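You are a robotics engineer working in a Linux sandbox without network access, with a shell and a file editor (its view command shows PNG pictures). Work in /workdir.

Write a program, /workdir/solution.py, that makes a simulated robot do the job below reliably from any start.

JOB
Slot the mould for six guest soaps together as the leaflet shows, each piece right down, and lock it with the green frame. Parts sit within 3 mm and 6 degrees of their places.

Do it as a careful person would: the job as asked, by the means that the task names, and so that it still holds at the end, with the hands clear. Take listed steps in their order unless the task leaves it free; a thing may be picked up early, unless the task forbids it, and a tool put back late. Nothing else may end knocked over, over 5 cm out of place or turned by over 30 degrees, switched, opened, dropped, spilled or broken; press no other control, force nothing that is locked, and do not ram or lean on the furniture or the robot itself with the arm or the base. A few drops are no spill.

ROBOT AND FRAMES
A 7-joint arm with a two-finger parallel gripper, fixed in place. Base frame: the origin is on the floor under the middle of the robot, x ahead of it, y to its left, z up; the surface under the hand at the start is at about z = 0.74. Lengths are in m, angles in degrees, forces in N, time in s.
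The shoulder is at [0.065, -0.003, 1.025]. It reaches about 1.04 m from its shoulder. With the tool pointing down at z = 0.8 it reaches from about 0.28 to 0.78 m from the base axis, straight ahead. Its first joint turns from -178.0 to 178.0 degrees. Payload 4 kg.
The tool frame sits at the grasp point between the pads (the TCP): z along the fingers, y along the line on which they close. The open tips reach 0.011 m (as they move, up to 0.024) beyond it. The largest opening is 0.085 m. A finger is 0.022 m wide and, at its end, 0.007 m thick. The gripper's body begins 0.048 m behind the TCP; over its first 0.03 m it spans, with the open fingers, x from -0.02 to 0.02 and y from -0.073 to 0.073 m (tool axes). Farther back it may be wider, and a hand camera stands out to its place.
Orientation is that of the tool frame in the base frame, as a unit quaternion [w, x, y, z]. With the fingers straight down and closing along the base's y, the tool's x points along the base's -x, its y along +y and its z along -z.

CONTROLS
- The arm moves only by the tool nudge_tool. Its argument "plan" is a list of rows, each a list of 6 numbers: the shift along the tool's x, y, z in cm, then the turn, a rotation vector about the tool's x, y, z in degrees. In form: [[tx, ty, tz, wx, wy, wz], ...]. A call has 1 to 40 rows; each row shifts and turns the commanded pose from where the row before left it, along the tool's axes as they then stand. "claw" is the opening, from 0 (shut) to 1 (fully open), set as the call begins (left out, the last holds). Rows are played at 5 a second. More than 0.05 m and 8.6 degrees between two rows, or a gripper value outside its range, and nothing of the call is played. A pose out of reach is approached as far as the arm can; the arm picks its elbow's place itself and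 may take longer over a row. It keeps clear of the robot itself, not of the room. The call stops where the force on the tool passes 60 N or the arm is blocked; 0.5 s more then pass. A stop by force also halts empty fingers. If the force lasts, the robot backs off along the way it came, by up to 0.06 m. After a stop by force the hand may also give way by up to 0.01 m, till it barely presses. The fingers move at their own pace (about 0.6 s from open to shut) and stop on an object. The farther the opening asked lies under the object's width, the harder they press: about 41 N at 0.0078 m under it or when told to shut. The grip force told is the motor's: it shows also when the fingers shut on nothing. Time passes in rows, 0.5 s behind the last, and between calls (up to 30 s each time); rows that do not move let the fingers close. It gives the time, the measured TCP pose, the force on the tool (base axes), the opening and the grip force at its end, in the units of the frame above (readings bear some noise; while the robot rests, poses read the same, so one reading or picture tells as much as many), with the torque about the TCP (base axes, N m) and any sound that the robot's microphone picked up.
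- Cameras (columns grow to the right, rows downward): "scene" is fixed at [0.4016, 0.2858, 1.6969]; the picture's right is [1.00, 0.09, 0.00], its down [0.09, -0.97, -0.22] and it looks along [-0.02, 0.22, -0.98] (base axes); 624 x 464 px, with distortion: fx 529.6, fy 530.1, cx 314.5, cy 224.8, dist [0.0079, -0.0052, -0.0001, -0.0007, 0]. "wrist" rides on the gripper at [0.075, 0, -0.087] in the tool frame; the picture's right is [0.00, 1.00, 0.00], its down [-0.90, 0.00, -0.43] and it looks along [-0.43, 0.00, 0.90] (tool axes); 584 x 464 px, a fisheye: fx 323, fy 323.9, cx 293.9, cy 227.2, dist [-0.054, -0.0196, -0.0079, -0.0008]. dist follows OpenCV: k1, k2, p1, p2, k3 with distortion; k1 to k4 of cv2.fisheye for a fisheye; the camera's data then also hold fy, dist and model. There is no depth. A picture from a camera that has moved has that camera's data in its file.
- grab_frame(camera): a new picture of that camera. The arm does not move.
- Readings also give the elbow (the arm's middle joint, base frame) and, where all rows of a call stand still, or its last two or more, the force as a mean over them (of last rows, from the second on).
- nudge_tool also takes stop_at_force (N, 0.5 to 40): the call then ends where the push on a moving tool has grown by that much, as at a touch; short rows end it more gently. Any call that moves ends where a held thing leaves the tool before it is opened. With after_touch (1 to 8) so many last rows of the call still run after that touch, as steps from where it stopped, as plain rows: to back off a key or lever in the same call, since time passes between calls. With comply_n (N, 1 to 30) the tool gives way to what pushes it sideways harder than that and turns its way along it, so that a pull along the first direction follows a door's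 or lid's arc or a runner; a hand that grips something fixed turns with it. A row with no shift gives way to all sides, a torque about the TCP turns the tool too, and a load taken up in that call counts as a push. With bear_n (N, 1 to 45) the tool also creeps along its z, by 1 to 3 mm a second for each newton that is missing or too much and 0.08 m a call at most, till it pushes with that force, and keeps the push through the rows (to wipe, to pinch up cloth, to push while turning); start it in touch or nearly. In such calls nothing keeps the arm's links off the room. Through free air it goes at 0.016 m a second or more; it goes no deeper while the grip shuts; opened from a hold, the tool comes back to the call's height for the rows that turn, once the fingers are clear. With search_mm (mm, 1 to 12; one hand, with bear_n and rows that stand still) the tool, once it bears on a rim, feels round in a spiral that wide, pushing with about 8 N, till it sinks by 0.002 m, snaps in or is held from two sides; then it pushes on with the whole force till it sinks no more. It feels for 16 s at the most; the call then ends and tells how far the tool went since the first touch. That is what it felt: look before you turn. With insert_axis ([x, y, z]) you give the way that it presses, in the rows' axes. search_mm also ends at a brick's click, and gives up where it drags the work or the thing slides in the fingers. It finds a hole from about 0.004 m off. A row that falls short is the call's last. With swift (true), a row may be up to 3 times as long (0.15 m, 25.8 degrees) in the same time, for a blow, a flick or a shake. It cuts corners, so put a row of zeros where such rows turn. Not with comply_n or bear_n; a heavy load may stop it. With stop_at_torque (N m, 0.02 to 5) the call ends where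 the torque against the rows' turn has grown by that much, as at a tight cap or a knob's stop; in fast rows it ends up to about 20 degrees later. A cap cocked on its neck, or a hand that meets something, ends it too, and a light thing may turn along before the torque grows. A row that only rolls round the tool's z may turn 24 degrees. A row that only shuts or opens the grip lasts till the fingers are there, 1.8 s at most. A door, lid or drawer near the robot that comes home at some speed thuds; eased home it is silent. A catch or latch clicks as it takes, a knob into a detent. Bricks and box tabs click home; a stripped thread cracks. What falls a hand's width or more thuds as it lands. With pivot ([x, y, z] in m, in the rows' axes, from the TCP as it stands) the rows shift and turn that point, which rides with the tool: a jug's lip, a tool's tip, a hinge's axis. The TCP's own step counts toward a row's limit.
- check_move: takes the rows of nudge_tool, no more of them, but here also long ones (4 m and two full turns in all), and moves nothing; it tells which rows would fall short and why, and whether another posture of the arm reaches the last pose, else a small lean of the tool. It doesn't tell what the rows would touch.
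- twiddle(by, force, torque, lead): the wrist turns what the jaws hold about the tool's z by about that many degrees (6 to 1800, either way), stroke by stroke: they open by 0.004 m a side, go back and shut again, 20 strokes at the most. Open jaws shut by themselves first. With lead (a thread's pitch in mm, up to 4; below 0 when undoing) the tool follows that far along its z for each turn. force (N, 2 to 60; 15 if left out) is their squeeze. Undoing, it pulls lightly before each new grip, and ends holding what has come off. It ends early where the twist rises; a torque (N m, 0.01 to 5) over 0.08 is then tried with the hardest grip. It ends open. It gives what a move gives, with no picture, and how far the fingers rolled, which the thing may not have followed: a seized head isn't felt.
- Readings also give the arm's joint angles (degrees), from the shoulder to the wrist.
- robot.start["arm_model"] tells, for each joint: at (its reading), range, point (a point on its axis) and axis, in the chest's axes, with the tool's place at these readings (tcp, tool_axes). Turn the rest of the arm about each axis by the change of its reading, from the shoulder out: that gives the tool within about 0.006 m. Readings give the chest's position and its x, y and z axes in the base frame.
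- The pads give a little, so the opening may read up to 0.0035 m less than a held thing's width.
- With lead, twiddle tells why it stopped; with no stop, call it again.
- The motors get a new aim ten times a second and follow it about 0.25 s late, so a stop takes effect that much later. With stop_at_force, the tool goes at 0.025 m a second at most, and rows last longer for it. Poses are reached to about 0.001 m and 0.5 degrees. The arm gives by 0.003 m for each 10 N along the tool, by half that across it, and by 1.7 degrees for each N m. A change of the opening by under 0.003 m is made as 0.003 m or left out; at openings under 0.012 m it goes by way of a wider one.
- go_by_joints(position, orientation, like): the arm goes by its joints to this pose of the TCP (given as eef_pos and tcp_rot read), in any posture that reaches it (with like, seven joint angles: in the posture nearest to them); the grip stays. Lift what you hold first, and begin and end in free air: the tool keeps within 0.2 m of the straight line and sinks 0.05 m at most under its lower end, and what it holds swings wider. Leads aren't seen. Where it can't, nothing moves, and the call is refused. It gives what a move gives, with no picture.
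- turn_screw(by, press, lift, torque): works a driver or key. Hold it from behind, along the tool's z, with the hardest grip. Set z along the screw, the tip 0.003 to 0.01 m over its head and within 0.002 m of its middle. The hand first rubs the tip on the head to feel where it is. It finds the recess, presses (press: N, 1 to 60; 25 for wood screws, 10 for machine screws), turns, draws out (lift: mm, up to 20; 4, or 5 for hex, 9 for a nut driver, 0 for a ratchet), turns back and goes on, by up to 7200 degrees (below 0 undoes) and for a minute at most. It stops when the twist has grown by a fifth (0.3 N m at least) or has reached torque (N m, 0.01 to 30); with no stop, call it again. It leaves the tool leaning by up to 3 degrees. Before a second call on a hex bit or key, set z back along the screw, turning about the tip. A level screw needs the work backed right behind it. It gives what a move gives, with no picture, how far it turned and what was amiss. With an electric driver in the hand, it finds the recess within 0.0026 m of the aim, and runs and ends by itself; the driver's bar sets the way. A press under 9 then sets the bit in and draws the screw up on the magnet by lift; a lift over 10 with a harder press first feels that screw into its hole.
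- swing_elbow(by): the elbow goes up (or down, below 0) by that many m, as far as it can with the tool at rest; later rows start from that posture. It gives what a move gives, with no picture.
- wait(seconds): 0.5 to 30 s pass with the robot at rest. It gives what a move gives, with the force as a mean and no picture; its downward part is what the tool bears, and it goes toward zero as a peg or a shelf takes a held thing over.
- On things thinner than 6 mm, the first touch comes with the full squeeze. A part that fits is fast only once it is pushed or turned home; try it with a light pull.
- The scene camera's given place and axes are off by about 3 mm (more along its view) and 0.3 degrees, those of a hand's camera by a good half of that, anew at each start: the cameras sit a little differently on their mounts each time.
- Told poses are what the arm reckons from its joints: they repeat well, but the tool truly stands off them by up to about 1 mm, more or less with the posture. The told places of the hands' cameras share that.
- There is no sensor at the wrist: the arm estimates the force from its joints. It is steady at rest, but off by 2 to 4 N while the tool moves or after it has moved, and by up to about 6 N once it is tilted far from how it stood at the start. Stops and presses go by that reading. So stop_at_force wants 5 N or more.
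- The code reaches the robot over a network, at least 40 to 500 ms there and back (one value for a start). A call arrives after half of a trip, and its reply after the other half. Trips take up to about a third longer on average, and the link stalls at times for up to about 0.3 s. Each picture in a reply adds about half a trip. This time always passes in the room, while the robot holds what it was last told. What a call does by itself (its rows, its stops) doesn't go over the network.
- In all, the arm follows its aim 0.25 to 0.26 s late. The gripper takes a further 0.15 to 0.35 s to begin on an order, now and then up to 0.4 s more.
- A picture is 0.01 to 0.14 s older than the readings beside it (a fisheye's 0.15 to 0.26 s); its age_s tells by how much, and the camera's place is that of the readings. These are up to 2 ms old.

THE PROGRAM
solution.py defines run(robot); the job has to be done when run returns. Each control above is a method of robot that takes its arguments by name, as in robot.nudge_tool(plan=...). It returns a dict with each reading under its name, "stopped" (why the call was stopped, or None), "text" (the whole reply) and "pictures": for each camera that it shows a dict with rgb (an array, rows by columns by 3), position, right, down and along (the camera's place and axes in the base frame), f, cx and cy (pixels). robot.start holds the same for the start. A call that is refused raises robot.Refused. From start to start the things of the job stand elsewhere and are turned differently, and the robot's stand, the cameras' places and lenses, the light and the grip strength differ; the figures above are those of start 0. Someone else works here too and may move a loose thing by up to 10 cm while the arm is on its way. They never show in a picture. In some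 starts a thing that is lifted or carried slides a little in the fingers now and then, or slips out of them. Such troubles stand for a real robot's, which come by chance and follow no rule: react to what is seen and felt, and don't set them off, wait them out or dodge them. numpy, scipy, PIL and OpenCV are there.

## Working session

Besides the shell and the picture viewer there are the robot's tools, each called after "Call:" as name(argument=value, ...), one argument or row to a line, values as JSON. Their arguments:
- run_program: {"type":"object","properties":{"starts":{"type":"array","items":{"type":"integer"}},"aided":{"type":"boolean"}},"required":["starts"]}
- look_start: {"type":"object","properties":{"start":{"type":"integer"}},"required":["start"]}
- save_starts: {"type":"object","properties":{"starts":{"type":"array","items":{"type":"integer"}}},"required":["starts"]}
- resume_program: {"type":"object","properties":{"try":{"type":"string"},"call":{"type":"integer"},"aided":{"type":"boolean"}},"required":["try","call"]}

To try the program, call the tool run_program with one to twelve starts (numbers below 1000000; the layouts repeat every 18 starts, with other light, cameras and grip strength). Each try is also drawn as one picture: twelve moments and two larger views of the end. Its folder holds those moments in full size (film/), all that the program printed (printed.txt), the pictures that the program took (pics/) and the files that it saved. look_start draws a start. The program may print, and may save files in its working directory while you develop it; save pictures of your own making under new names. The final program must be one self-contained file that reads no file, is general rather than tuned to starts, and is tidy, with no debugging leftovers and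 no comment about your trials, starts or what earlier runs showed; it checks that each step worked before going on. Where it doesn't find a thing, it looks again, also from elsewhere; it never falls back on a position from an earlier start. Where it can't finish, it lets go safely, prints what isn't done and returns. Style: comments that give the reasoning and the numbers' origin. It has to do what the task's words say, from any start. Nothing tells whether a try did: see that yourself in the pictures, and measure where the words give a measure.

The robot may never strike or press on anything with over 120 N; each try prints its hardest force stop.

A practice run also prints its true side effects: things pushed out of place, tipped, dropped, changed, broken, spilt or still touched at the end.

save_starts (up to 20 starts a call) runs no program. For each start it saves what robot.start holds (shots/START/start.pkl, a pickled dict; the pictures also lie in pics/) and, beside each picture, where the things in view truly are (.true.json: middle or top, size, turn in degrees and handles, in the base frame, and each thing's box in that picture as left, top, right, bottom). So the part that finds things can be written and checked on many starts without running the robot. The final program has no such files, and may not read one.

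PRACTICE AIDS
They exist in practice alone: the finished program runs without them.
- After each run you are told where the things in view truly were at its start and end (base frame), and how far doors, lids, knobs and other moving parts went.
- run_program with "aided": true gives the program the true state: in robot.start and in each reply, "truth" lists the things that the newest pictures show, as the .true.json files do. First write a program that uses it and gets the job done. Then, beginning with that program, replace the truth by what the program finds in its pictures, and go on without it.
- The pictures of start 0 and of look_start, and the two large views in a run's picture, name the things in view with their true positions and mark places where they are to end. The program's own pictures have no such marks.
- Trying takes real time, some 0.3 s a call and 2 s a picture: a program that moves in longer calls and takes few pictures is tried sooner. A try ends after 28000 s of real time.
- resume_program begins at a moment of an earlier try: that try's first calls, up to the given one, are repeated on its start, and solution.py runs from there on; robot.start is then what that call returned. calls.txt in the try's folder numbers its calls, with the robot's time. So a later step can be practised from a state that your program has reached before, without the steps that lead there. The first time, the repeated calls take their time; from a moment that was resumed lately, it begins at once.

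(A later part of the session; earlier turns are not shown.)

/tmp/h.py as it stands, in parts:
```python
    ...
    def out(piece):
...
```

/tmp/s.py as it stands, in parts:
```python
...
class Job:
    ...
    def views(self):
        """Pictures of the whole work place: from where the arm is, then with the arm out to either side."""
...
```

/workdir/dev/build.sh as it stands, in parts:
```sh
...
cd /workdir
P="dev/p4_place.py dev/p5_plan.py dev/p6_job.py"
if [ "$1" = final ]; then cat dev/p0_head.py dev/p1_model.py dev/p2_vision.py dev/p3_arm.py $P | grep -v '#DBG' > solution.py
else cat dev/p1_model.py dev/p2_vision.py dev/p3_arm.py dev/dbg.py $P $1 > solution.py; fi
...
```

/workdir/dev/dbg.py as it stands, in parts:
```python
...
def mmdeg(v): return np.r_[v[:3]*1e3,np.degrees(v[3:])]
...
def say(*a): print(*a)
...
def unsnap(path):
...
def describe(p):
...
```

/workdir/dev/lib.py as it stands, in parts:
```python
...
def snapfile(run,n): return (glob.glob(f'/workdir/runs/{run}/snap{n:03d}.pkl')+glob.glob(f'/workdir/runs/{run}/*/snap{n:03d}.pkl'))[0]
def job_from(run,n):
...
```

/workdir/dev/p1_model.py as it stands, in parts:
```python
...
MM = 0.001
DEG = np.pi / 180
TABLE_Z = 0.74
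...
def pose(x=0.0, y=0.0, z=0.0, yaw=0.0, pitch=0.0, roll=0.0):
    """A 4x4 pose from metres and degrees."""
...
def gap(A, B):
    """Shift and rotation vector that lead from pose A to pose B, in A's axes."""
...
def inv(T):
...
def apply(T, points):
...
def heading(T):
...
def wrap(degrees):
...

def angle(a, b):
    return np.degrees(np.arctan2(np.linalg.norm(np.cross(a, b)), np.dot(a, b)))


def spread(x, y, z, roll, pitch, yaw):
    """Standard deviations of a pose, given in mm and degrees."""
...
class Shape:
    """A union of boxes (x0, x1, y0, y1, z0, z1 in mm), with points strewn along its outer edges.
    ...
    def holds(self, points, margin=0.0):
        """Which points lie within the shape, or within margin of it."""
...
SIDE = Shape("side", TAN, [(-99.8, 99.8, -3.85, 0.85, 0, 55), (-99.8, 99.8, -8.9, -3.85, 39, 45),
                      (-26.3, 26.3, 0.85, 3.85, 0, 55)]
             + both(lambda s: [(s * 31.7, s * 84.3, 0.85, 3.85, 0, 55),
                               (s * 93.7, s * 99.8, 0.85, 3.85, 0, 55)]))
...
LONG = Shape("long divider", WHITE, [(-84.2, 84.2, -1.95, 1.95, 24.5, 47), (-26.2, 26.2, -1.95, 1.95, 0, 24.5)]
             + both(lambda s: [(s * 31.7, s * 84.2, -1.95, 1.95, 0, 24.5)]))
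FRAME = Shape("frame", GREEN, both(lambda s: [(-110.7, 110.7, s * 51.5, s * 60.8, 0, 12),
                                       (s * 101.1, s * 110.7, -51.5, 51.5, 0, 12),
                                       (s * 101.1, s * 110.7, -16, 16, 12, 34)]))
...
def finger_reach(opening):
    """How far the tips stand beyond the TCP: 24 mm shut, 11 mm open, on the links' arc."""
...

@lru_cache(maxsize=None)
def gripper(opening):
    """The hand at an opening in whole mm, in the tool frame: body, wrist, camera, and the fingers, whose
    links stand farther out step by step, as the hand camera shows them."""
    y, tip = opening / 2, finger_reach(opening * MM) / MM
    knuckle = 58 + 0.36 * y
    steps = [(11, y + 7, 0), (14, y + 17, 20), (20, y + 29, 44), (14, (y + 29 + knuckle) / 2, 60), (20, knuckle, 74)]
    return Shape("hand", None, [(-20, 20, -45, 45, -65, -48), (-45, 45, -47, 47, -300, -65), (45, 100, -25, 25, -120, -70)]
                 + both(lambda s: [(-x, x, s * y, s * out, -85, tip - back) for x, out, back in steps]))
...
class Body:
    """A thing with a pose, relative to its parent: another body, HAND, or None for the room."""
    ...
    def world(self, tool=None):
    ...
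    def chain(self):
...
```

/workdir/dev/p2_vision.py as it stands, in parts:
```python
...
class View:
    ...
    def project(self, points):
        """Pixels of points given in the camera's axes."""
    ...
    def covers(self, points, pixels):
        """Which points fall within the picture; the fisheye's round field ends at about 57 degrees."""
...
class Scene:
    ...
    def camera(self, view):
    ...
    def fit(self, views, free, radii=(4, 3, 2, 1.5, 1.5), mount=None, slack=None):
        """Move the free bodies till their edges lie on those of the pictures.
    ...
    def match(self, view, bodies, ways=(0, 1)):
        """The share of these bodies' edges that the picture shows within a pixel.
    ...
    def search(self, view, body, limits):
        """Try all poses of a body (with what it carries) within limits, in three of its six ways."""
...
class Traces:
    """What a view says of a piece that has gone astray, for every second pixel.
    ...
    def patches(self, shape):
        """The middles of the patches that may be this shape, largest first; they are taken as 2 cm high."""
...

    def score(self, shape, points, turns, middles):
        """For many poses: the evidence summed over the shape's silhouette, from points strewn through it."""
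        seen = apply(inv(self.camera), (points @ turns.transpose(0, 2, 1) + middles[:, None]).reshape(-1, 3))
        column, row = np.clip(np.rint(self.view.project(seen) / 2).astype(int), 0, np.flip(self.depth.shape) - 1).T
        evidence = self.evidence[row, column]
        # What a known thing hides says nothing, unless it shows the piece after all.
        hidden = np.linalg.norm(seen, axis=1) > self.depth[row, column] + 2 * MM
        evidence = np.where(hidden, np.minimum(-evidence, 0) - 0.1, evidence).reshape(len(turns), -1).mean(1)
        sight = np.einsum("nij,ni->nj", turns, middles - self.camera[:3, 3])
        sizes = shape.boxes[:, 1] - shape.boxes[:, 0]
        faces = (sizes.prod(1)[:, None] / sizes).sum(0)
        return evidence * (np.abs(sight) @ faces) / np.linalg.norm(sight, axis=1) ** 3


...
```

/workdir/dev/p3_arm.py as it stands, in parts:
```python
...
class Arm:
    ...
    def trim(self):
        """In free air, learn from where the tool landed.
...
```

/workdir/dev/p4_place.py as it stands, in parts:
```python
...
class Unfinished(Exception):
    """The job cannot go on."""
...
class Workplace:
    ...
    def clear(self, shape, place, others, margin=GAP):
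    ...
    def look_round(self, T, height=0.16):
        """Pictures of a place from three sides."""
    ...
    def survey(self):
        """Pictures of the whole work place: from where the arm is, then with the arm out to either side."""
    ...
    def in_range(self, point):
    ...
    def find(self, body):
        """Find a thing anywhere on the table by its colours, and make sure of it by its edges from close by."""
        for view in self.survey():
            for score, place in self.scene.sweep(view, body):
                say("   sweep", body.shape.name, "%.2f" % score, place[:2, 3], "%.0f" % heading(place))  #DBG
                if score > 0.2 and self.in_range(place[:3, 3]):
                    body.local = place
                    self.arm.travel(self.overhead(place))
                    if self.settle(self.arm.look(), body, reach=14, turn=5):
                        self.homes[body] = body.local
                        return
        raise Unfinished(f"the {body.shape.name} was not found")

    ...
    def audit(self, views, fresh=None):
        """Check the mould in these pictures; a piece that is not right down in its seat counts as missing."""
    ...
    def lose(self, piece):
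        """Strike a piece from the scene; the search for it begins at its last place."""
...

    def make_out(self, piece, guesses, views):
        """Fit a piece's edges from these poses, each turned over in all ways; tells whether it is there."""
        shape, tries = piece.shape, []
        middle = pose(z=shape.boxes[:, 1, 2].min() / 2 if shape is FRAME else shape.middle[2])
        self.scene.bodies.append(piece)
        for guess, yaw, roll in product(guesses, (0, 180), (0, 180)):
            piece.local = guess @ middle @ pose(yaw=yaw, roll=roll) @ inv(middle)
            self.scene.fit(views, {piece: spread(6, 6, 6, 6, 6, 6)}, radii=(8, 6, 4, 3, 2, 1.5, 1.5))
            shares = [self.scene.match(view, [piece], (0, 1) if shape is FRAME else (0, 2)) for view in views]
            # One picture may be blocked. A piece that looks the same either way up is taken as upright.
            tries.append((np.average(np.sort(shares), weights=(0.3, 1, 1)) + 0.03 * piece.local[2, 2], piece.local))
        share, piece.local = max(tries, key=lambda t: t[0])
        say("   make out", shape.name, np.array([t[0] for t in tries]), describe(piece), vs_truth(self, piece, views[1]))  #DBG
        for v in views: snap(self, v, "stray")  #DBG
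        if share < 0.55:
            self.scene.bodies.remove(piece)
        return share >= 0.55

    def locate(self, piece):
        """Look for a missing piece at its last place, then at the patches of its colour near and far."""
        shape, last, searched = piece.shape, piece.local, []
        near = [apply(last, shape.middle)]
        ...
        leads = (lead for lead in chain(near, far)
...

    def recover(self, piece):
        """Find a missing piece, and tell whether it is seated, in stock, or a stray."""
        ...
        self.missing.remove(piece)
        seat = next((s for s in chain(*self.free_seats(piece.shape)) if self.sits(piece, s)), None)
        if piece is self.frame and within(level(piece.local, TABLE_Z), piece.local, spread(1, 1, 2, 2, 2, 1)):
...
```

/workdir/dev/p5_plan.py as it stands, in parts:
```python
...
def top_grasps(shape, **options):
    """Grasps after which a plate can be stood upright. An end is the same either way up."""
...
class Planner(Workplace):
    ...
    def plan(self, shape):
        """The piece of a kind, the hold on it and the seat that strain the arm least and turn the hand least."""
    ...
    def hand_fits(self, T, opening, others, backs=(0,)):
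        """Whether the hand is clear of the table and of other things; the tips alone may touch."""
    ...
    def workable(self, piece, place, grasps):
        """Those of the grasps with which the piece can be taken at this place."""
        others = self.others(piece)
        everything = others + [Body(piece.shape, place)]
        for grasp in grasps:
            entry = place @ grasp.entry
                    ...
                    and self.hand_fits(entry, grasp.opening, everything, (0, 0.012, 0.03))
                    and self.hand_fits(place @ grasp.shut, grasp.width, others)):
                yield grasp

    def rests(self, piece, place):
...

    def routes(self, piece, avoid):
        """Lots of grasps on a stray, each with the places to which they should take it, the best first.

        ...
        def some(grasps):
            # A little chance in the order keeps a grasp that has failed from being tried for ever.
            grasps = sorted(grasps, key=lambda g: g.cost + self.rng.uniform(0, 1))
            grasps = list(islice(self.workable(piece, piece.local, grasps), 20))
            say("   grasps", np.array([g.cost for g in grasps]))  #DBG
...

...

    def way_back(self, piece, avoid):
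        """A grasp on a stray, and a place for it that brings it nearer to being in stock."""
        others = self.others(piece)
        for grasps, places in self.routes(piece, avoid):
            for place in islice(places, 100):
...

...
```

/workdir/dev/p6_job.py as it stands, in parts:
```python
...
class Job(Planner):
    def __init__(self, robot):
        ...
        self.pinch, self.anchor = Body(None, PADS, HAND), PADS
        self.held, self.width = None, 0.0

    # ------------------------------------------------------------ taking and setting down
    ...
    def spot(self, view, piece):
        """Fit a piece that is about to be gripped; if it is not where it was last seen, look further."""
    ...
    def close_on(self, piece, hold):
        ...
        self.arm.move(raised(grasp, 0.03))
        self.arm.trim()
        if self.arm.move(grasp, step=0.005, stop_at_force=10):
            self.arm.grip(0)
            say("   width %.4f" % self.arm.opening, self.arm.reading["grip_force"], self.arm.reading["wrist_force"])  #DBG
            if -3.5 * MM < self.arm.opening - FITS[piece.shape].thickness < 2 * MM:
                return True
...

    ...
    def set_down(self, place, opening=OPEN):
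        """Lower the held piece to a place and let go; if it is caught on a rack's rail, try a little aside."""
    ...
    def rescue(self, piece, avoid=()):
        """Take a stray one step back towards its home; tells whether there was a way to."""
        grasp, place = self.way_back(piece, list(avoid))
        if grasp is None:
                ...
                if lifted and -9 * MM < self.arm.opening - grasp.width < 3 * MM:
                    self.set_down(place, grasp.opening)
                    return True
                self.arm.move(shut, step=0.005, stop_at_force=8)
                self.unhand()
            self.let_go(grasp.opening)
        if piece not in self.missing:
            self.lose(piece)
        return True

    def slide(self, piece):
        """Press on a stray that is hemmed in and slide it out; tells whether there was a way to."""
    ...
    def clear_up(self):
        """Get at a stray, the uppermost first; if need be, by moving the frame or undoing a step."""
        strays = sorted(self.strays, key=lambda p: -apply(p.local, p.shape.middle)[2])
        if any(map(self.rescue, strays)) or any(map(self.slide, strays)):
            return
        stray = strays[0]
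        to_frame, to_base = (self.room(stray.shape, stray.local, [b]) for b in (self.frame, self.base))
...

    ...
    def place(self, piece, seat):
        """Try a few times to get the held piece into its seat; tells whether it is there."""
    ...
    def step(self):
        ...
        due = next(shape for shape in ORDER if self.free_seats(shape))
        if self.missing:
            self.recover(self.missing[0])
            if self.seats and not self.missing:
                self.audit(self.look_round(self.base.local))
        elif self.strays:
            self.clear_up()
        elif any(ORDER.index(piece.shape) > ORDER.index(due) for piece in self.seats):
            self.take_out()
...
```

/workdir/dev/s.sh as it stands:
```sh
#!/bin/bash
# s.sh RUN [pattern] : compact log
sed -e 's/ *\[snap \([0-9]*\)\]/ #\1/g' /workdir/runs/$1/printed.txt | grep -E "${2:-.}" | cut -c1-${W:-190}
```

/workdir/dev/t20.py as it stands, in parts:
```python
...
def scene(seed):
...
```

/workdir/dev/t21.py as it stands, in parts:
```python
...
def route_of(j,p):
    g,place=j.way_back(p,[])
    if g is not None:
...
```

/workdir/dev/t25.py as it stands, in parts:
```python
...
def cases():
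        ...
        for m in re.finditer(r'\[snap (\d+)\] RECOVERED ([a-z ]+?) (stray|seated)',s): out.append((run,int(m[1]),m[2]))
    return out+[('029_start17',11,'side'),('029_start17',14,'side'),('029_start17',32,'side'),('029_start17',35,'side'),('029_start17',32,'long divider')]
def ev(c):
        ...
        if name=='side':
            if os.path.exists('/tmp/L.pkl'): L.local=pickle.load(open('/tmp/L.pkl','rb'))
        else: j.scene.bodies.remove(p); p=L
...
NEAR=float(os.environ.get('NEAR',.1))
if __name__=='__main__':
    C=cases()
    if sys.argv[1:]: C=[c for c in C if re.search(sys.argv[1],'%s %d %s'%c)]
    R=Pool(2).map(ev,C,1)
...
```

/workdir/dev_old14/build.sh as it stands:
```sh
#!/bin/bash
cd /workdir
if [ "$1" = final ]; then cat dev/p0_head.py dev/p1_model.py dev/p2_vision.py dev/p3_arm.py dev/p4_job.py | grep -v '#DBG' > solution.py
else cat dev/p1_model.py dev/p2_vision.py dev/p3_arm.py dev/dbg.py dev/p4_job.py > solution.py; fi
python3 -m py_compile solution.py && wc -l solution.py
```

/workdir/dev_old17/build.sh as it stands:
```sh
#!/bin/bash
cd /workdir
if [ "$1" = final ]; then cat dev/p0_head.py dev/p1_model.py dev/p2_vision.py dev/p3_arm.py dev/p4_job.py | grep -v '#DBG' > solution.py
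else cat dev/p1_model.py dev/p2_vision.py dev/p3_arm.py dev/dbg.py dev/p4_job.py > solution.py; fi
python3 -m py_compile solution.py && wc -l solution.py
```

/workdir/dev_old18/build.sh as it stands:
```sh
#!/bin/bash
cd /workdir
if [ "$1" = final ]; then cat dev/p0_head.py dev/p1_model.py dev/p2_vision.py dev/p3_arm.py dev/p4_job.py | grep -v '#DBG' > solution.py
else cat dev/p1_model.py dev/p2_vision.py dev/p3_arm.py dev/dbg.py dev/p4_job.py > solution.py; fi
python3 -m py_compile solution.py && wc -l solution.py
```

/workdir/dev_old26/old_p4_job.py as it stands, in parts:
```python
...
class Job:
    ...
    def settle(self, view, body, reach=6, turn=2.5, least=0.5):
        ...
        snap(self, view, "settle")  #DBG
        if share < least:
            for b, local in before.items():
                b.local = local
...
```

View /workdir/pics/a.png

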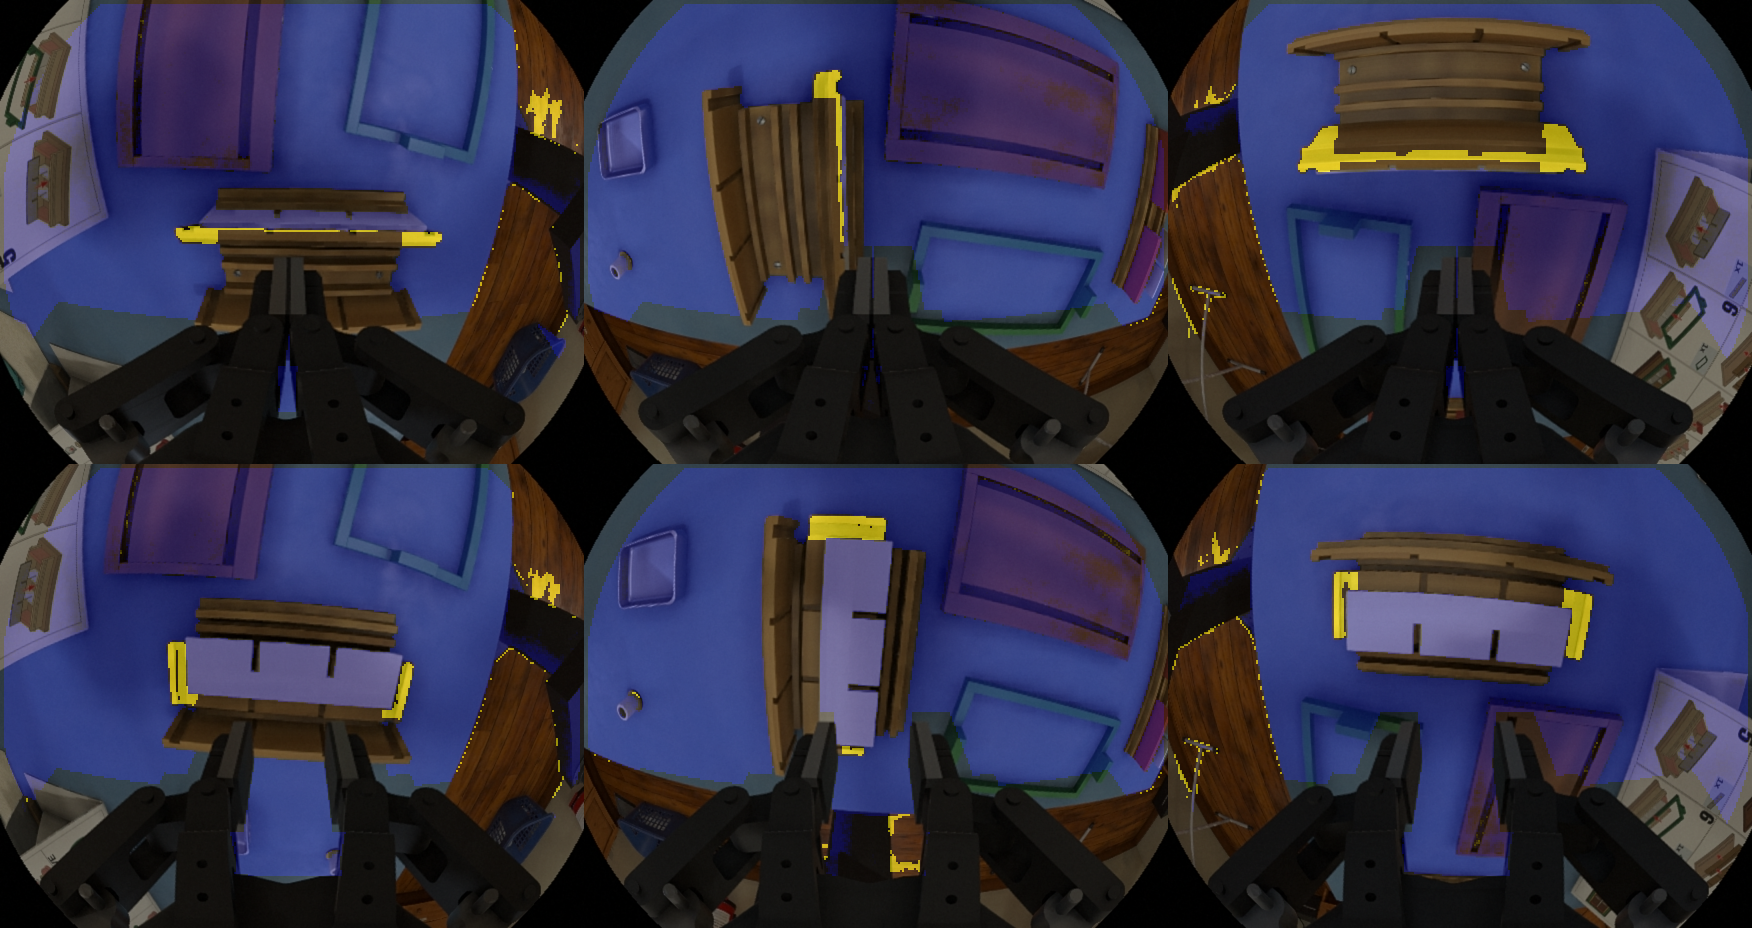

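```bash
cd /workdir; python3 - <<'EOF'
s=open('dev/p2_vision.py').read()
a=s.index('    def score(self, shape, points, turns, middles):')
s=s[:a]+'''    def explained(self, shape, near, turns, middles, margin):
        """For many poses: the solid angle of the evidence round a place that the shape's hull covers."""
        eye, half = self.camera[:3, 3], shape.high - shape.middle + margin
        index = np.flatnonzero(self.evidence > 0.5)
        index = index[np.linalg.norm(np.cross(self.rays[index], near - eye), axis=1) < 2 * half[0]]
        stride = len(index) // 100 + 1
        rays = np.float32(self.rays[index[::stride]]) @ np.float32(turns)
        centre = np.float32(np.einsum("nij,ni->nj", turns, middles - eye))[:, None] / rays
        reach = np.float32(half) / np.abs(rays)
        leave = np.minimum((centre + reach).min(2), self.depth.flat[index[::stride]] + 2 * MM)
        return ((centre - reach).max(2) < leave).sum(1) * stride * (2 / self.view.lens["f"]) ** 2

    def refuted(self, shape, points, turns, middles):
        """For many poses: the solid angle of the shape that would show where it doesn't, from points in it."""
        seen = apply(inv(self.camera), (points @ turns.transpose(0, 2, 1) + middles[:, None]).reshape(-1, 3))
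        column, row = np.clip(np.rint(self.view.project(seen) / 2).astype(int), 0, np.flip(self.depth.shape) - 1).T
        hidden = np.linalg.norm(seen, axis=1) > self.depth[row, column] + 2 * MM
        against = np.where(hidden, HID, np.maximum(-self.evidence[row, column], 0)).reshape(len(turns), -1).mean(1)
        sight = np.einsum("nij,ni->nj", turns, middles - self.camera[:3, 3])
        sizes = shape.boxes[:, 1] - shape.boxes[:, 0]
        faces = (sizes.prod(1)[:, None] / sizes).sum(0)
        return against * (np.abs(sight) @ faces) / np.linalg.norm(sight, axis=1) ** 3


import os
HID,MAR=float(os.environ.get('HID',.02)),float(os.environ.get('MAR',.005))
def hunt(traces, shape, near, rng):
    """The pose, turned any way, at which a shape near this place best covers its traces in all views.

    Random poses are bred: the best twentieth of each round is copied with ever smaller changes.
    """
    points = rng.uniform(shape.low, shape.high, (2000, 3))
    points = points[shape.holds(points)][:120] - shape.middle
    corners = shape.corners.reshape(-1, 3) - shape.middle
    count = 2000
    turns = Rotation.from_quat(rng.normal(size=(count, 4))).as_matrix()
    middles = near + rng.normal(size=(count, 3)) * [0.02, 0.02, 0.03]
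    # The patch may be just one end of it, since a side hardly shows against a rack of the same wood.
    middles[::2] -= np.einsum("nij,nj->ni", turns, rng.choice(points, count))[::2]
    for scale in np.geomspace(1, 0.07, 14):
        # Nothing lies under the table, or higher than on top of the mould.
        lowest = (turns[:, 2] @ corners.T).min(1)
        middles[:, 2] = np.clip(middles[:, 2], TABLE_Z - lowest, TABLE_Z + 0.07 - lowest)
        order = np.argsort(sum(t.refuted(shape, points, turns, middles)
                               - t.explained(shape, near, turns, middles, MAR * scale) for t in traces))
        best = pose(*middles[order[0]])
        best[:3, :3] = turns[order[0]]
        parents, vigour = order[np.arange(count) % (count // 20)], scale * rng.uniform(0, 1, (count, 1))
        middles = middles[parents] + rng.normal(size=(count, 3)) * 0.015 * vigour
        turns = turns[parents] @ Rotation.from_rotvec(rng.normal(size=(count, 3)) * [40, 20, 20] * DEG * vigour).as_matrix()
    return best @ pose(*-shape.middle)
'''
open('dev/p2_vision.py','w').write(s)
EOF
cat > dev/t26.py <<'EOF'
# hunt alone: distance to the known pose
exec(open('/workdir/dev/t25.py').read().split("\nif __name__")[0])
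def ev2(c):
    run,n,name=c; j,v=job_from(run,n); views=[unsnap(snapfile(run,k))[1] for k in (n-2,n-1,n)]
    p=j.scene.bodies.pop(); W=p.local
    if run=='029_start17':
        if n>=32:
            L=next(b for b in j.scene.bodies if b.shape is LONG)
            if name=='side':
                L.local=pickle.load(open('/tmp/L.pkl','rb')); W=pose(.429,.480,.759,45,0,90)@pose(*-SIDE.middle)
            else: j.scene.bodies.remove(L); p=L; W=pickle.load(open('/tmp/L.pkl','rb'))
        else: W=job_from(run,26)[0].scene.bodies[-1].local
    t0=time.process_time()
    traces=[Traces(j.scene,v,p.shape.hue) for v in views]; want=apply(W,p.shape.middle)
    q=min(traces[1].patches(p.shape),key=lambda q:np.linalg.norm(q-want)); out=[]
    C=np.array(list(product(*zip(p.shape.low,p.shape.high))))
    if p.shape is not FRAME: C[:,1]=0
    for _ in range(4):
        H=hunt(traces,p.shape,q,j.rng)
        out.append(np.linalg.norm(apply(H,C)[:,None]-apply(W,C),axis=2).min(1).max()*1e3)
    return c,np.sort(out).round(),(time.process_time()-t0)/4
if __name__=='__main__':
    C=[c for c in cases() if re.search(sys.argv[1],'%s %d %s'%c)]
    R=Pool(2).map(ev2,C,1)
    for r in R: print(*r[:2],'%.1fs'%r[2])
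    E=np.array([r[1] for r in R]); print('<6mm',(E<6).mean().round(2),'<10',(E<10).mean().round(2),'median',np.median(E))
EOF
export OMP_NUM_THREADS=1 OPENBLAS_NUM_THREADS=1; time python3 dev/t26.py '029_start17|028_start3|022_start2 (64|91|54)|020_start2 (28|34)|020_start6 14|029_start16 (163|190)|028_start7'
```

```text
('020_start2', 28, 'side') [ 9. 10. 12. 12.] 3.8s
('020_start2', 34, 'side') [ 4.  6. 10. 10.] 3.7s
('020_start6', 14, 'long divider') [ 3.  4.  6. 10.] 4.1s
('022_start2', 54, 'side') [3. 3. 4. 7.] 4.0s
('022_start2', 64, 'side') [ 3.  3.  9. 11.] 4.2s
('022_start2', 91, 'long divider') [3. 4. 4. 6.] 4.3s
('028_start3', 32, 'end') [1. 3. 3. 5.] 3.9s
('028_start3', 110, 'frame') [ 3.  4.  5. 23.] 4.1s
('028_start7', 62, 'short divider') [4. 5. 5. 7.] 4.2s
('028_start7', 100, 'long divider') [2. 3. 3. 6.] 4.3s
('028_start7', 110, 'long divider') [2. 4. 5. 6.] 4.6s
('029_start16', 163, 'short divider') [2. 2. 8. 9.] 4.6s
('029_start16', 190, 'short divider') [5. 5. 5. 7.] 4.4s
('029_start17', 26, 'side') [ 2.  6.  8. 10.] 4.2s
('029_start17', 11, 'side') [ 5.  9.  9. 10.] 4.1s
('029_start17', 14, 'side') [ 5.  9.  9. 10.] 4.0s
('029_start17', 32, 'side') [ 5.  8. 18. 44.] 3.9s
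('029_start17', 35, 'side') [ 5.  8. 18. 44.] 4.0s
('029_start17', 32, 'long divider') [2. 3. 3. 6.] 4.0s
<6mm 0.53 <10 0.8 median 5.0
real	2m47.925s
user	4m50.333s
sys	0m25.767s
```

```bash
cd /workdir; python3 - <<'EOF'
def sub(f,a,b):
    s=open(f).read(); assert s.count(a)==1,(f,a,s.count(a)); open(f,'w').write(s.replace(a,b))
f='dev/p2_vision.py'
sub(f,'''        rays = np.float32(self.rays[index[::stride]]) @ np.float32(turns)
        centre = np.float32(np.einsum("nij,ni->nj", turns, middles - eye))[:, None] / rays
        reach = np.float32(half) / np.abs(rays)
        leave = np.minimum((centre + reach).min(2), self.depth.flat[index[::stride]] + 2 * MM)
        return ((centre - reach).max(2) < leave).sum(1) * stride * (2 / self.view.lens["f"]) ** 2
''','''        enter, leave = 0, self.depth.flat[index[::stride]] + 2 * MM
        for axes, size in zip(turns.transpose(2, 0, 1), half):
            slopes = axes @ self.rays[index[::stride]].T
            centre, reach = (axes * (middles - eye)).sum(1, keepdims=True) / slopes, size / np.abs(slopes)
            enter, leave = np.maximum(enter, centre - reach), np.minimum(leave, centre + reach)
        return (enter < leave).sum(1) * stride * (2 / self.view.lens["f"]) ** 2
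''')
sub(f,"HID,MAR=float(os.environ.get('HID',.02)),float(os.environ.get('MAR',.005))","E=lambda k,d:type(d)(os.environ.get(k,d))\nHID,MAR,CNT,RND,KEEP,FIN=E('HID',.02),E('MAR',.005),E('CNT',2000),E('RND',14),E('KEEP',20),E('FIN',.07)")
sub(f,"count = 2000","count = CNT")
sub(f,"np.geomspace(1, 0.07, 14)","np.geomspace(1, FIN, RND)")
sub(f,"(count // 20)","(count // KEEP)")
EOF
sed -i 's/^    for r in R: print(\*r\[:2\],.%.1fs.%r\[2\])/    print([r[1].astype(int).tolist() for r in R],"%.1fs"%R[0][2])/' dev/t26.py
export OMP_NUM_THREADS=1 OPENBLAS_NUM_THREADS=1; P='029_start17 (26|11|32) s|028_start3|022_start2 (64|91)|020_start2 (28|34)|029_start16 (163)'
for e in "CNT=2000" "CNT=1000 RND=28" "CNT=1000 RND=28 HID=0.0" "CNT=1000 RND=28 MAR=0.0" "CNT=1000 RND=28 MAR=0.012" ; do echo $e; env $e python3 dev/t26.py "$P"; done
```

```text
CNT=2000
[[9, 10, 12, 12], [4, 6, 10, 10], [3, 3, 9, 11], [3, 4, 4, 5], [1, 3, 3, 5], [3, 4, 5, 23], [2, 2, 8, 9], [2, 6, 8, 10], [5, 9, 9, 10], [5, 8, 18, 44]] 3.4s
<6mm 0.48 <10 0.72 median 6.0
CNT=1000 RND=28
[[5, 5, 9, 9], [4, 8, 8, 9], [6, 10, 10, 13], [3, 4, 6, 7], [1, 2, 4, 5], [2, 2, 4, 23], [1, 2, 3, 4], [7, 7, 8, 13], [5, 5, 5, 8], [6, 7, 10, 10]] 3.0s
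<6mm 0.48 <10 0.82 median 6.0
CNT=1000 RND=28 HID=0.0
[[6, 7, 7, 7], [3, 7, 11, 11], [5, 7, 8, 12], [4, 4, 5, 6], [1, 1, 3, 4], [2, 2, 3, 3], [4, 4, 4, 5], [5, 5, 6, 100], [4, 5, 81, 176], [6, 7, 7, 9]] 2.9s
<6mm 0.52 <10 0.85 median 5.0
CNT=1000 RND=28 MAR=0.0
[[8, 9, 10, 13], [4, 5, 6, 10], [5, 8, 9, 11], [3, 4, 5, 5], [2, 4, 5, 11], [2, 3, 4, 4], [3, 4, 5, 6], [3, 6, 7, 8], [5, 5, 10, 79], [5, 7, 10, 37]] 2.7s
<6mm 0.52 <10 0.78 median 5.0
CNT=1000 RND=28 MAR=0.012
[[6, 7, 9, 15], [3, 3, 7, 10], [3, 9, 10, 12], [5, 6, 7, 7], [2, 4, 4, 5], [2, 2, 3, 24], [1, 2, 8, 10], [6, 7, 7, 13], [4, 8, 10, 91], [7, 9, 11, 28]] 2.8s
<6mm 0.35 <10 0.72 median 7.0
```

```bash
cd /workdir; export OMP_NUM_THREADS=1 OPENBLAS_NUM_THREADS=1; CNT=1000 RND=28 HID=0.01 MAR=0.003 NEAR=0.13 timeout 570 python3 dev/t25.py '029_start17|028_start3|022_start2 (64|91|54|48)|020_start2 (28|34)|020_start6 (14|42)|029_start16 (163|190)|028_start7'
```

```text
('020_start2', 28, 'side') 1 +++ 9s
('020_start2', 34, 'side') 3 +++ 9s
('020_start6', 14, 'long divider') 1 +++ 8s
('020_start6', 42, 'side') 1 +++ 9s
('022_start2', 48, 'side') 1 +++ 10s
('022_start2', 54, 'side') 3 +++ 10s
('022_start2', 64, 'side') 2 +++ 10s
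('022_start2', 91, 'long divider') 1 WWW 9s
('028_start3', 32, 'end') 1 +++ 8s
('028_start3', 110, 'frame') 1 +++ 11s
('028_start7', 62, 'short divider') 3 +++ 8s
('028_start7', 100, 'long divider') 3 +++ 9s
('028_start7', 110, 'long divider') 1 +++ 9s
('029_start16', 163, 'short divider') 2 +++ 8s
('029_start16', 190, 'short divider') 1 +++ 8s
('029_start17', 26, 'side') 1 -++ 9s
('029_start17', 11, 'side') 1 +++ 9s
('029_start17', 14, 'side') 1 +++ 9s
('029_start17', 32, 'side') 2 +++ 9s
('029_start17', 35, 'side') 2 +++ 9s
('029_start17', 32, 'long divider') 1 +++ 9s
59 of 63 wrong 3
```

```bash
cd /workdir; dev/s.sh 022_start2 'make out long' | tail -4; python3 - <<'EOF'
def sub(f,a,b):
    s=open(f).read(); assert s.count(a)==1,(f,a,s.count(a)); open(f,'w').write(s.replace(a,b))
f='dev/p2_vision.py'
s=open(f).read()
a=s.index('import os\nE=lambda'); b=s.index('def hunt(')
open(f,'w').write(s[:a]+s[b:])
sub(f,"count = CNT","count = 1000")
sub(f,"np.geomspace(1, FIN, RND)","np.geomspace(1, 0.07, 28)")
sub(f,"(count // KEEP)","(count // 20)")
sub(f,"MAR * scale","3 * MM * scale")
sub(f,"        hidden = np.linalg.norm(seen, axis=1) > self.depth[row, column] + 2 * MM\n","        # What a known thing hides says next to nothing.\n        hidden = np.linalg.norm(seen, axis=1) > self.depth[row, column] + 2 * MM\n")
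sub(f,"np.where(hidden, HID,","np.where(hidden, 0.01,")

f='dev/p4_place.py'
s=open(f).read()
a=s.index('    def locate(self, piece):'); b=s.index('        seat = next((s for s in chain(*self.free_seats')
s=s[:a]+'''    def recheck(self, views, spot):
        """A falling piece may have knocked the loose ones round this spot."""
        for piece in self.pieces:
            if piece.parent is None and piece not in self.missing and apart(piece.local[:3, 3], spot) < 0.1:
                self.scene.fit(views, {piece: spread(2, 2, 0.5, 3, 0.5, 1)}, radii=(4, 3, 2, 1.5))
                say("   recheck", piece.shape.name, np.array([self.scene.match(view, [piece]) for view in views]))  #DBG
                if max(self.scene.match(view, [piece]) for view in views) < 0.35:
                    self.lose(piece)

    def search(self):
        """Look for the piece that went missing last: at its last place, then at the patches of its colour
        near and far. Tells whether it, or another one that was missing, has been found."""
        shape, searched = self.missing[-1].shape, []
        near = [apply(self.missing[-1].local, shape.middle)]
        far = (patch for view in self.survey() if view.on_hand
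               for patch in Traces(self.scene, view, shape.hue).patches(shape))
        leads = (lead for lead in chain(near, far)
                 if self.in_range(lead) and all(apart(lead, spot) > 0.04 for spot in searched))
        for lead in islice(leads, 10):
            searched.append(lead)
            views = self.look_round(pose(*lead), 0.17)
            self.recheck(views, lead)
            for piece in self.missing[::-1]:
                if apart(piece.local[:3, 3], lead) < 0.1 and self.make_out(piece, [piece.local], views):
                    return True
                traces = [Traces(self.scene, view, piece.shape.hue) for view in views]
                patches = traces[1].patches(piece.shape)
                say("   patches", piece.shape.name, lead[:2], np.array(patches)[:, :2].round(3).tolist() if patches else None)  #DBG
                near += patches
                for patch in [patch for patch in patches if apart(patch, lead) < 0.13][:3]:
                    if self.make_out(piece, [hunt(traces, piece.shape, patch, self.rng) for _ in range(2)], views):
                        return True
        return False

    def regain(self, piece):
        """Tell whether a piece that has been found is seated, in stock, or a stray."""
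        self.missing.remove(piece)
'''+s[b:]
open(f,'w').write(s)
sub(f,'''        """Fit a piece's edges from these poses, each turned over in all ways; tells whether it is there."""
        shape, tries = piece.shape, []
''','''        """Fit a missing piece's edges from these poses, each turned over in all ways; tells whether it is there."""
        shape, last, tries = piece.shape, piece.local, []
''')
sub(f,'''        if share < 0.55:
            self.scene.bodies.remove(piece)
        return share >= 0.55
''','''        if share < 0.55:
            self.scene.bodies.remove(piece)
            piece.local = last
            return False
        self.regain(piece)
        return True
''')
sub(f,'''                    body.local = place
''','''                    # The base looks the same turned by half a turn, but its seats are known by their side.
                    turned = body is self.base and abs(wrap(heading(place) - heading(body.local))) > 90
                    body.local = place @ pose(yaw=180 * turned)
''')
sub('dev/p1_model.py','''def angle(a, b):''','''def apart(a, b):
    """The distance of two points in plan."""
    return np.linalg.norm(a[:2] - b[:2])


def angle(a, b):''')
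f='dev/p6_job.py'
sub(f,'''        if self.missing:
            self.recover(self.missing[0])
            if self.seats and not self.missing:
                self.audit(self.look_round(self.base.local))
        elif self.strays:
            self.clear_up()
''','''        if self.missing and self.search():
            if self.seats and not self.missing:
                self.audit(self.look_round(self.base.local))
        elif self.strays:
            self.clear_up()
        elif self.missing:
            raise Unfinished(f"the {self.missing[0].shape.name} has gone astray and was not found")
''')
EOF
grep -n "np.linalg.norm" dev/p4_place.py dev/p5_plan.py dev/p6_job.py; grep -n "def search\|\.search(" dev/p*.py
```

```text
   make out long divider [0.66 0.99 0.66 0.99 0.99 0.66 0.99 0.66] at [0.277, 0.441, 0.759] low 15.6 x^ 0.01 y^ -1.00 z^ -0.00 T:[-0.4 -0.2 -0.6] tilt 91
   make out long divider [0.95 0.59 0.95 0.59] at [0.472, 0.229, 0.795] low 52.7 x^ 0.00 y^ 1.00 z^ 0.00 T:[-0.3  0.1 -1. ] tilt 90
   make out long divider [0.57 0.45 0.57 0.45] at [0.213, 0.481, 0.776] low 12.1 x^ 0.00 y^ -0.06 z^ 1.00 T:[-1.2  1.2 -6.7] tilt 7
   make out long divider [0.92 0.72 0.92 0.72] at [0.212, 0.483, 0.769] low 5.2 x^ -0.00 y^ -0.00 z^ 1.00 T:[0.6 0.1 1.2] tilt 0
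dev/p4_place.py:67:                for seat in STEPS[ORDER.index(shape)][1] if all(np.linalg.norm(seat[:3, 3] - t) > 0.01 for t in taken)]
dev/p4_place.py:145:        return 0.25 < np.linalg.norm(point[:2] - self.arm.shoulder[:2]) < 0.85
dev/p5_plan.py:140:        return np.linalg.norm(spot - self.arm.shoulder[:2]) > 0.3 and self.arm.spare(pose(*spot, TRAVEL_Z) @ FLIP) > SPARE
dev/p5_plan.py:268:            costs = np.linalg.norm(spots - home[:2, 3], axis=1) + abs(turn) * 0.5 * MM + lack * 0.05
dev/p6_job.py:113:            say("   held %.2f %.2f" % (share, far), mmdeg(gap(self.anchor, pinch.local)), "w %.4f" % self.arm.opening, vs_truth(self, piece, view), "SLID" * int(np.linalg.norm(slid[:3]) > 2.5 * MM))  #DBG
dev/p6_job.py:250:        side = min(self.sides(), key=lambda p: np.linalg.norm(p.world()[:3, 3] - self.arm.shoulder))
dev/p6_job.py:269:            guide = min(guides, key=lambda p: np.linalg.norm(self.seats[p][:2, 3] - mark[:2]))
dev/p2_vision.py:270:    def search(self, view, body, limits):
dev/p4_place.py:94:            self.scene.search(view, side, spread(1.2, 0.8, 0, 5, 0, 0))
dev/p4_place.py:104:        self.scene.search(view, body, spread(reach, reach, 0, 0, 0, turn))
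dev/p4_place.py:185:                self.scene.search(view, piece, spread(6, 2, 0, 0, 0, 0.7))
dev/p4_place.py:250:    def search(self):
dev/p6_job.py:46:        self.scene.search(view, piece, spread(5, 3, 0, 0, 0, 1))
dev/p6_job.py:99:        self.scene.search(view, pinch, spread(0, 0, 3, 0, 0, 0))
dev/p6_job.py:107:                self.scene.search(view, pinch, slides * scale)
dev/p6_job.py:389:        if self.missing and self.search():
```

```bash
cd /workdir; python3 - <<'EOF'
def sub(f,a,b):
    s=open(f).read(); assert s.count(a)==1,(f,a,s.count(a)); open(f,'w').write(s.replace(a,b))
f='dev/p4_place.py'
sub(f,"def search(self):","def locate(self):")
sub('dev/p6_job.py',"self.missing and self.search()","self.missing and self.locate()")
sub(f,'''                if apart(piece.local[:3, 3], lead) < 0.1 and self.make_out(piece, [piece.local], views):
                    return True
''','''                # A pose that is some millimetres off can still match by half, so a quick guess must do better.
                guesses = [piece.local] if apart(piece.local[:3, 3], lead) < 0.1 else []
                if self.make_out(piece, guesses, views, least=0.75):
                    return True
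''')
sub(f,'''                for patch in [patch for patch in patches if apart(patch, lead) < 0.13][:3]:
                    if self.make_out(piece, [hunt(traces, piece.shape, patch, self.rng) for _ in range(2)], views):
                        return True
''','''                close = [patch for patch in patches if apart(patch, lead) < 0.13]
                guesses += [hunt(traces, piece.shape, patch, self.rng) for patch in close[:1] + close[:3]]
                if self.make_out(piece, guesses, views, least=0.55):
                    return True
''')
sub(f,'''    def make_out(self, piece, guesses, views):
        """Fit a missing piece's edges from these poses, each turned over in all ways; tells whether it is there."""
        shape, last, tries = piece.shape, piece.local, []
''','''    def make_out(self, piece, guesses, views, least):
        """Fit a missing piece from these poses, each turned over in all ways; tells whether it is there."""
        shape, last, tries = piece.shape, piece.local, [(0, piece.local)]
''')
sub(f,"        if share < 0.55:\n            self.scene.bodies.remove","        if share < least:\n            self.scene.bodies.remove")
sub(f,"np.array([t[0] for t in tries]), describe(piece)","np.array([t[0] for t in tries[1:]]), describe(piece)")
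sub(f,"all(np.linalg.norm(seat[:3, 3] - t) > 0.01 for t in taken)","all(apart(seat[:3, 3], t) > 0.01 for t in taken)")
sub(f,"np.linalg.norm(point[:2] - self.arm.shoulder[:2])","apart(point, self.arm.shoulder)")
f='dev/p5_plan.py'
sub(f,"np.linalg.norm(spot - self.arm.shoulder[:2]) > 0.3","apart(spot, self.arm.shoulder) > 0.3")
sub('dev/p6_job.py',"np.linalg.norm(p.world()[:3, 3] - self.arm.shoulder))","apart(p.world()[:3, 3], self.arm.shoulder))")
sub('dev/p6_job.py',"np.linalg.norm(self.seats[p][:2, 3] - mark[:2]))","apart(self.seats[p][:3, 3], mark))")

sub('dev/p1_model.py','''@lru_cache(maxsize=None)
def blinkers(''','''@lru_cache(maxsize=None)
def jaws(opening):
    """The room between the pads, at an opening in whole mm."""
    return Shape("jaws", None, [(-11, 11, -opening / 2, opening / 2, -10, finger_reach(opening * MM) / MM)])


@lru_cache(maxsize=None)
def blinkers(''')
sub(f,'''        everything = others + [Body(piece.shape, place)]
''','''        everything, pieces = others + [Body(piece.shape, place)], [b for b in others if b in self.pieces]
''')
sub(f,'''                    and self.hand_fits(place @ grasp.shut, grasp.width, others)):
''','''                    and self.hand_fits(place @ grasp.shut, grasp.width, others)
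                    and self.clear(jaws(round(grasp.opening / MM)), entry, pieces, -MM)):
''')
sub(f,'''        """Those of the grasps with which the piece can be taken at this place."""''','''        """Those of the grasps with which the piece, and no other, can be taken at this place."""''')
sub(f,'''    def routes(self, piece, avoid):''','''    def routes(self, piece, avoid, misses):''')
sub(f,'''            # A little chance in the order keeps a grasp that has failed from being tried for ever.
            grasps = sorted(grasps, key=lambda g: g.cost + self.rng.uniform(0, 1))
''','''            # The more grasps have missed, the more is left to chance, so that none is tried for ever.
            grasps = sorted(grasps, key=lambda g: g.cost + self.rng.uniform(0, 1 + 5 * misses))
''')
sub(f,"def way_back(self, piece, avoid):","def way_back(self, piece, avoid, misses):")
sub(f,"in self.routes(piece, avoid):","in self.routes(piece, avoid, misses):")
f='dev/p6_job.py'
sub(f,"self.way_back(piece, list(avoid))","self.way_back(piece, list(avoid), self.misses)")
sub(f,"        self.held, self.width = None, 0.0\n","        self.held, self.width, self.misses = None, 0.0, 0\n")
sub(f,'''                    self.set_down(place, grasp.opening)
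                    return True
''','''                    self.set_down(place, grasp.opening)
                    self.misses = 0
                    return True
''')
sub(f,'''        if piece not in self.missing:
            self.lose(piece)
        return True
''','''        if piece not in self.missing:
            self.lose(piece)
        self.misses += 1
        return True
''')
sub(f,'''            self.arm.trim()
        self.lose(piece)
        return True
''','''            self.arm.trim()
        self.lose(piece)
        self.misses = 0
        return True
''')
sub(f,'''        if any(map(self.rescue, strays)) or any(map(self.slide, strays)):
            return
''','''        ways = (self.rescue, self.slide) if self.misses < 3 else (self.slide, self.rescue)
        if any(way(stray) for way, stray in product(ways, strays)):
            return
''')
EOF
sed -i 's/j.way_back(p,\[\])/j.way_back(p,[],0)/' dev/t21.py
cat > dev/t27.py <<'EOF'
exec(open('/workdir/dev/lib.py').read())
j,v=job_from('029_start17',26); p=j.scene.bodies[-1]; j.strays=[p]
j.homes[p]=pose(0.428,0.478,0.746,45)
L=next(b for b in j.pieces if b.shape is LONG)
print(describe(p)); print(describe(L))
gs=list(j.workable(p,p.local,sorted(top_grasps(SIDE),key=lambda g:g.cost)))
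print(len(gs))
for g in gs[:12]: print(round(g.cost,1),g.opening,mmdeg(gap(g.squared,g.entry)).round(),mmdeg(gap(g.entry,g.shut)).round(),g.squared[:3,3]*1e3)
EOF
python3 dev/t27.py
```

```text
at [0.453, 0.457, 0.774] low 6.0 x^ -0.00 y^ -0.36 z^ 0.93
at [0.46, 0.447, 0.769] low 5.5 x^ -0.00 y^ 0.00 z^ 1.00
0
```

```bash
cd /workdir; ls; ls dev; wc -l dev/p*.py; cat dev/build.sh
```

```text
__pycache__
dev
dev_old14
dev_old17
dev_old18
dev_old21
dev_old26
pics
runs
shots
solution.py
start0
ba.py
base_lib.py
build.sh
dbg.py
exp.py
geo.py
h1.py
h2.py
h3.py
h_common.py
lib.py
old_p4_job.py
p0_head.py
p1_model.py
p2_vision.py
p3_arm.py
p4_place.py
p5_plan.py
p6_job.py
r.py
s.sh
t1.py
t10.py
t11.py
t12.py
t13.py
t14.py
t15.py
t16.py
t17.py
t18.py
t19.py
t2.py
t20.py
t21.py
t22.py
t23.py
t24.py
t25.py
t26.py
t27.py
t3.py
t4.py
t5.py
t6.py
t7.py
t8.py
t9.py
v.py
    15 dev/p0_head.py
   243 dev/p1_model.py
   424 dev/p2_vision.py
   241 dev/p3_arm.py
   295 dev/p4_place.py
   338 dev/p5_plan.py
   447 dev/p6_job.py
  2003 total
#!/bin/bash
# build.sh [final | harness-file]
cd /workdir
P="dev/p4_place.py dev/p5_plan.py dev/p6_job.py"
if [ "$1" = final ]; then cat dev/p0_head.py dev/p1_model.py dev/p2_vision.py dev/p3_arm.py $P | grep -v '#DBG' > solution.py
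else cat dev/p1_model.py dev/p2_vision.py dev/p3_arm.py dev/dbg.py $P $1 > solution.py; fi
python3 -m py_compile solution.py && wc -l solution.py
```

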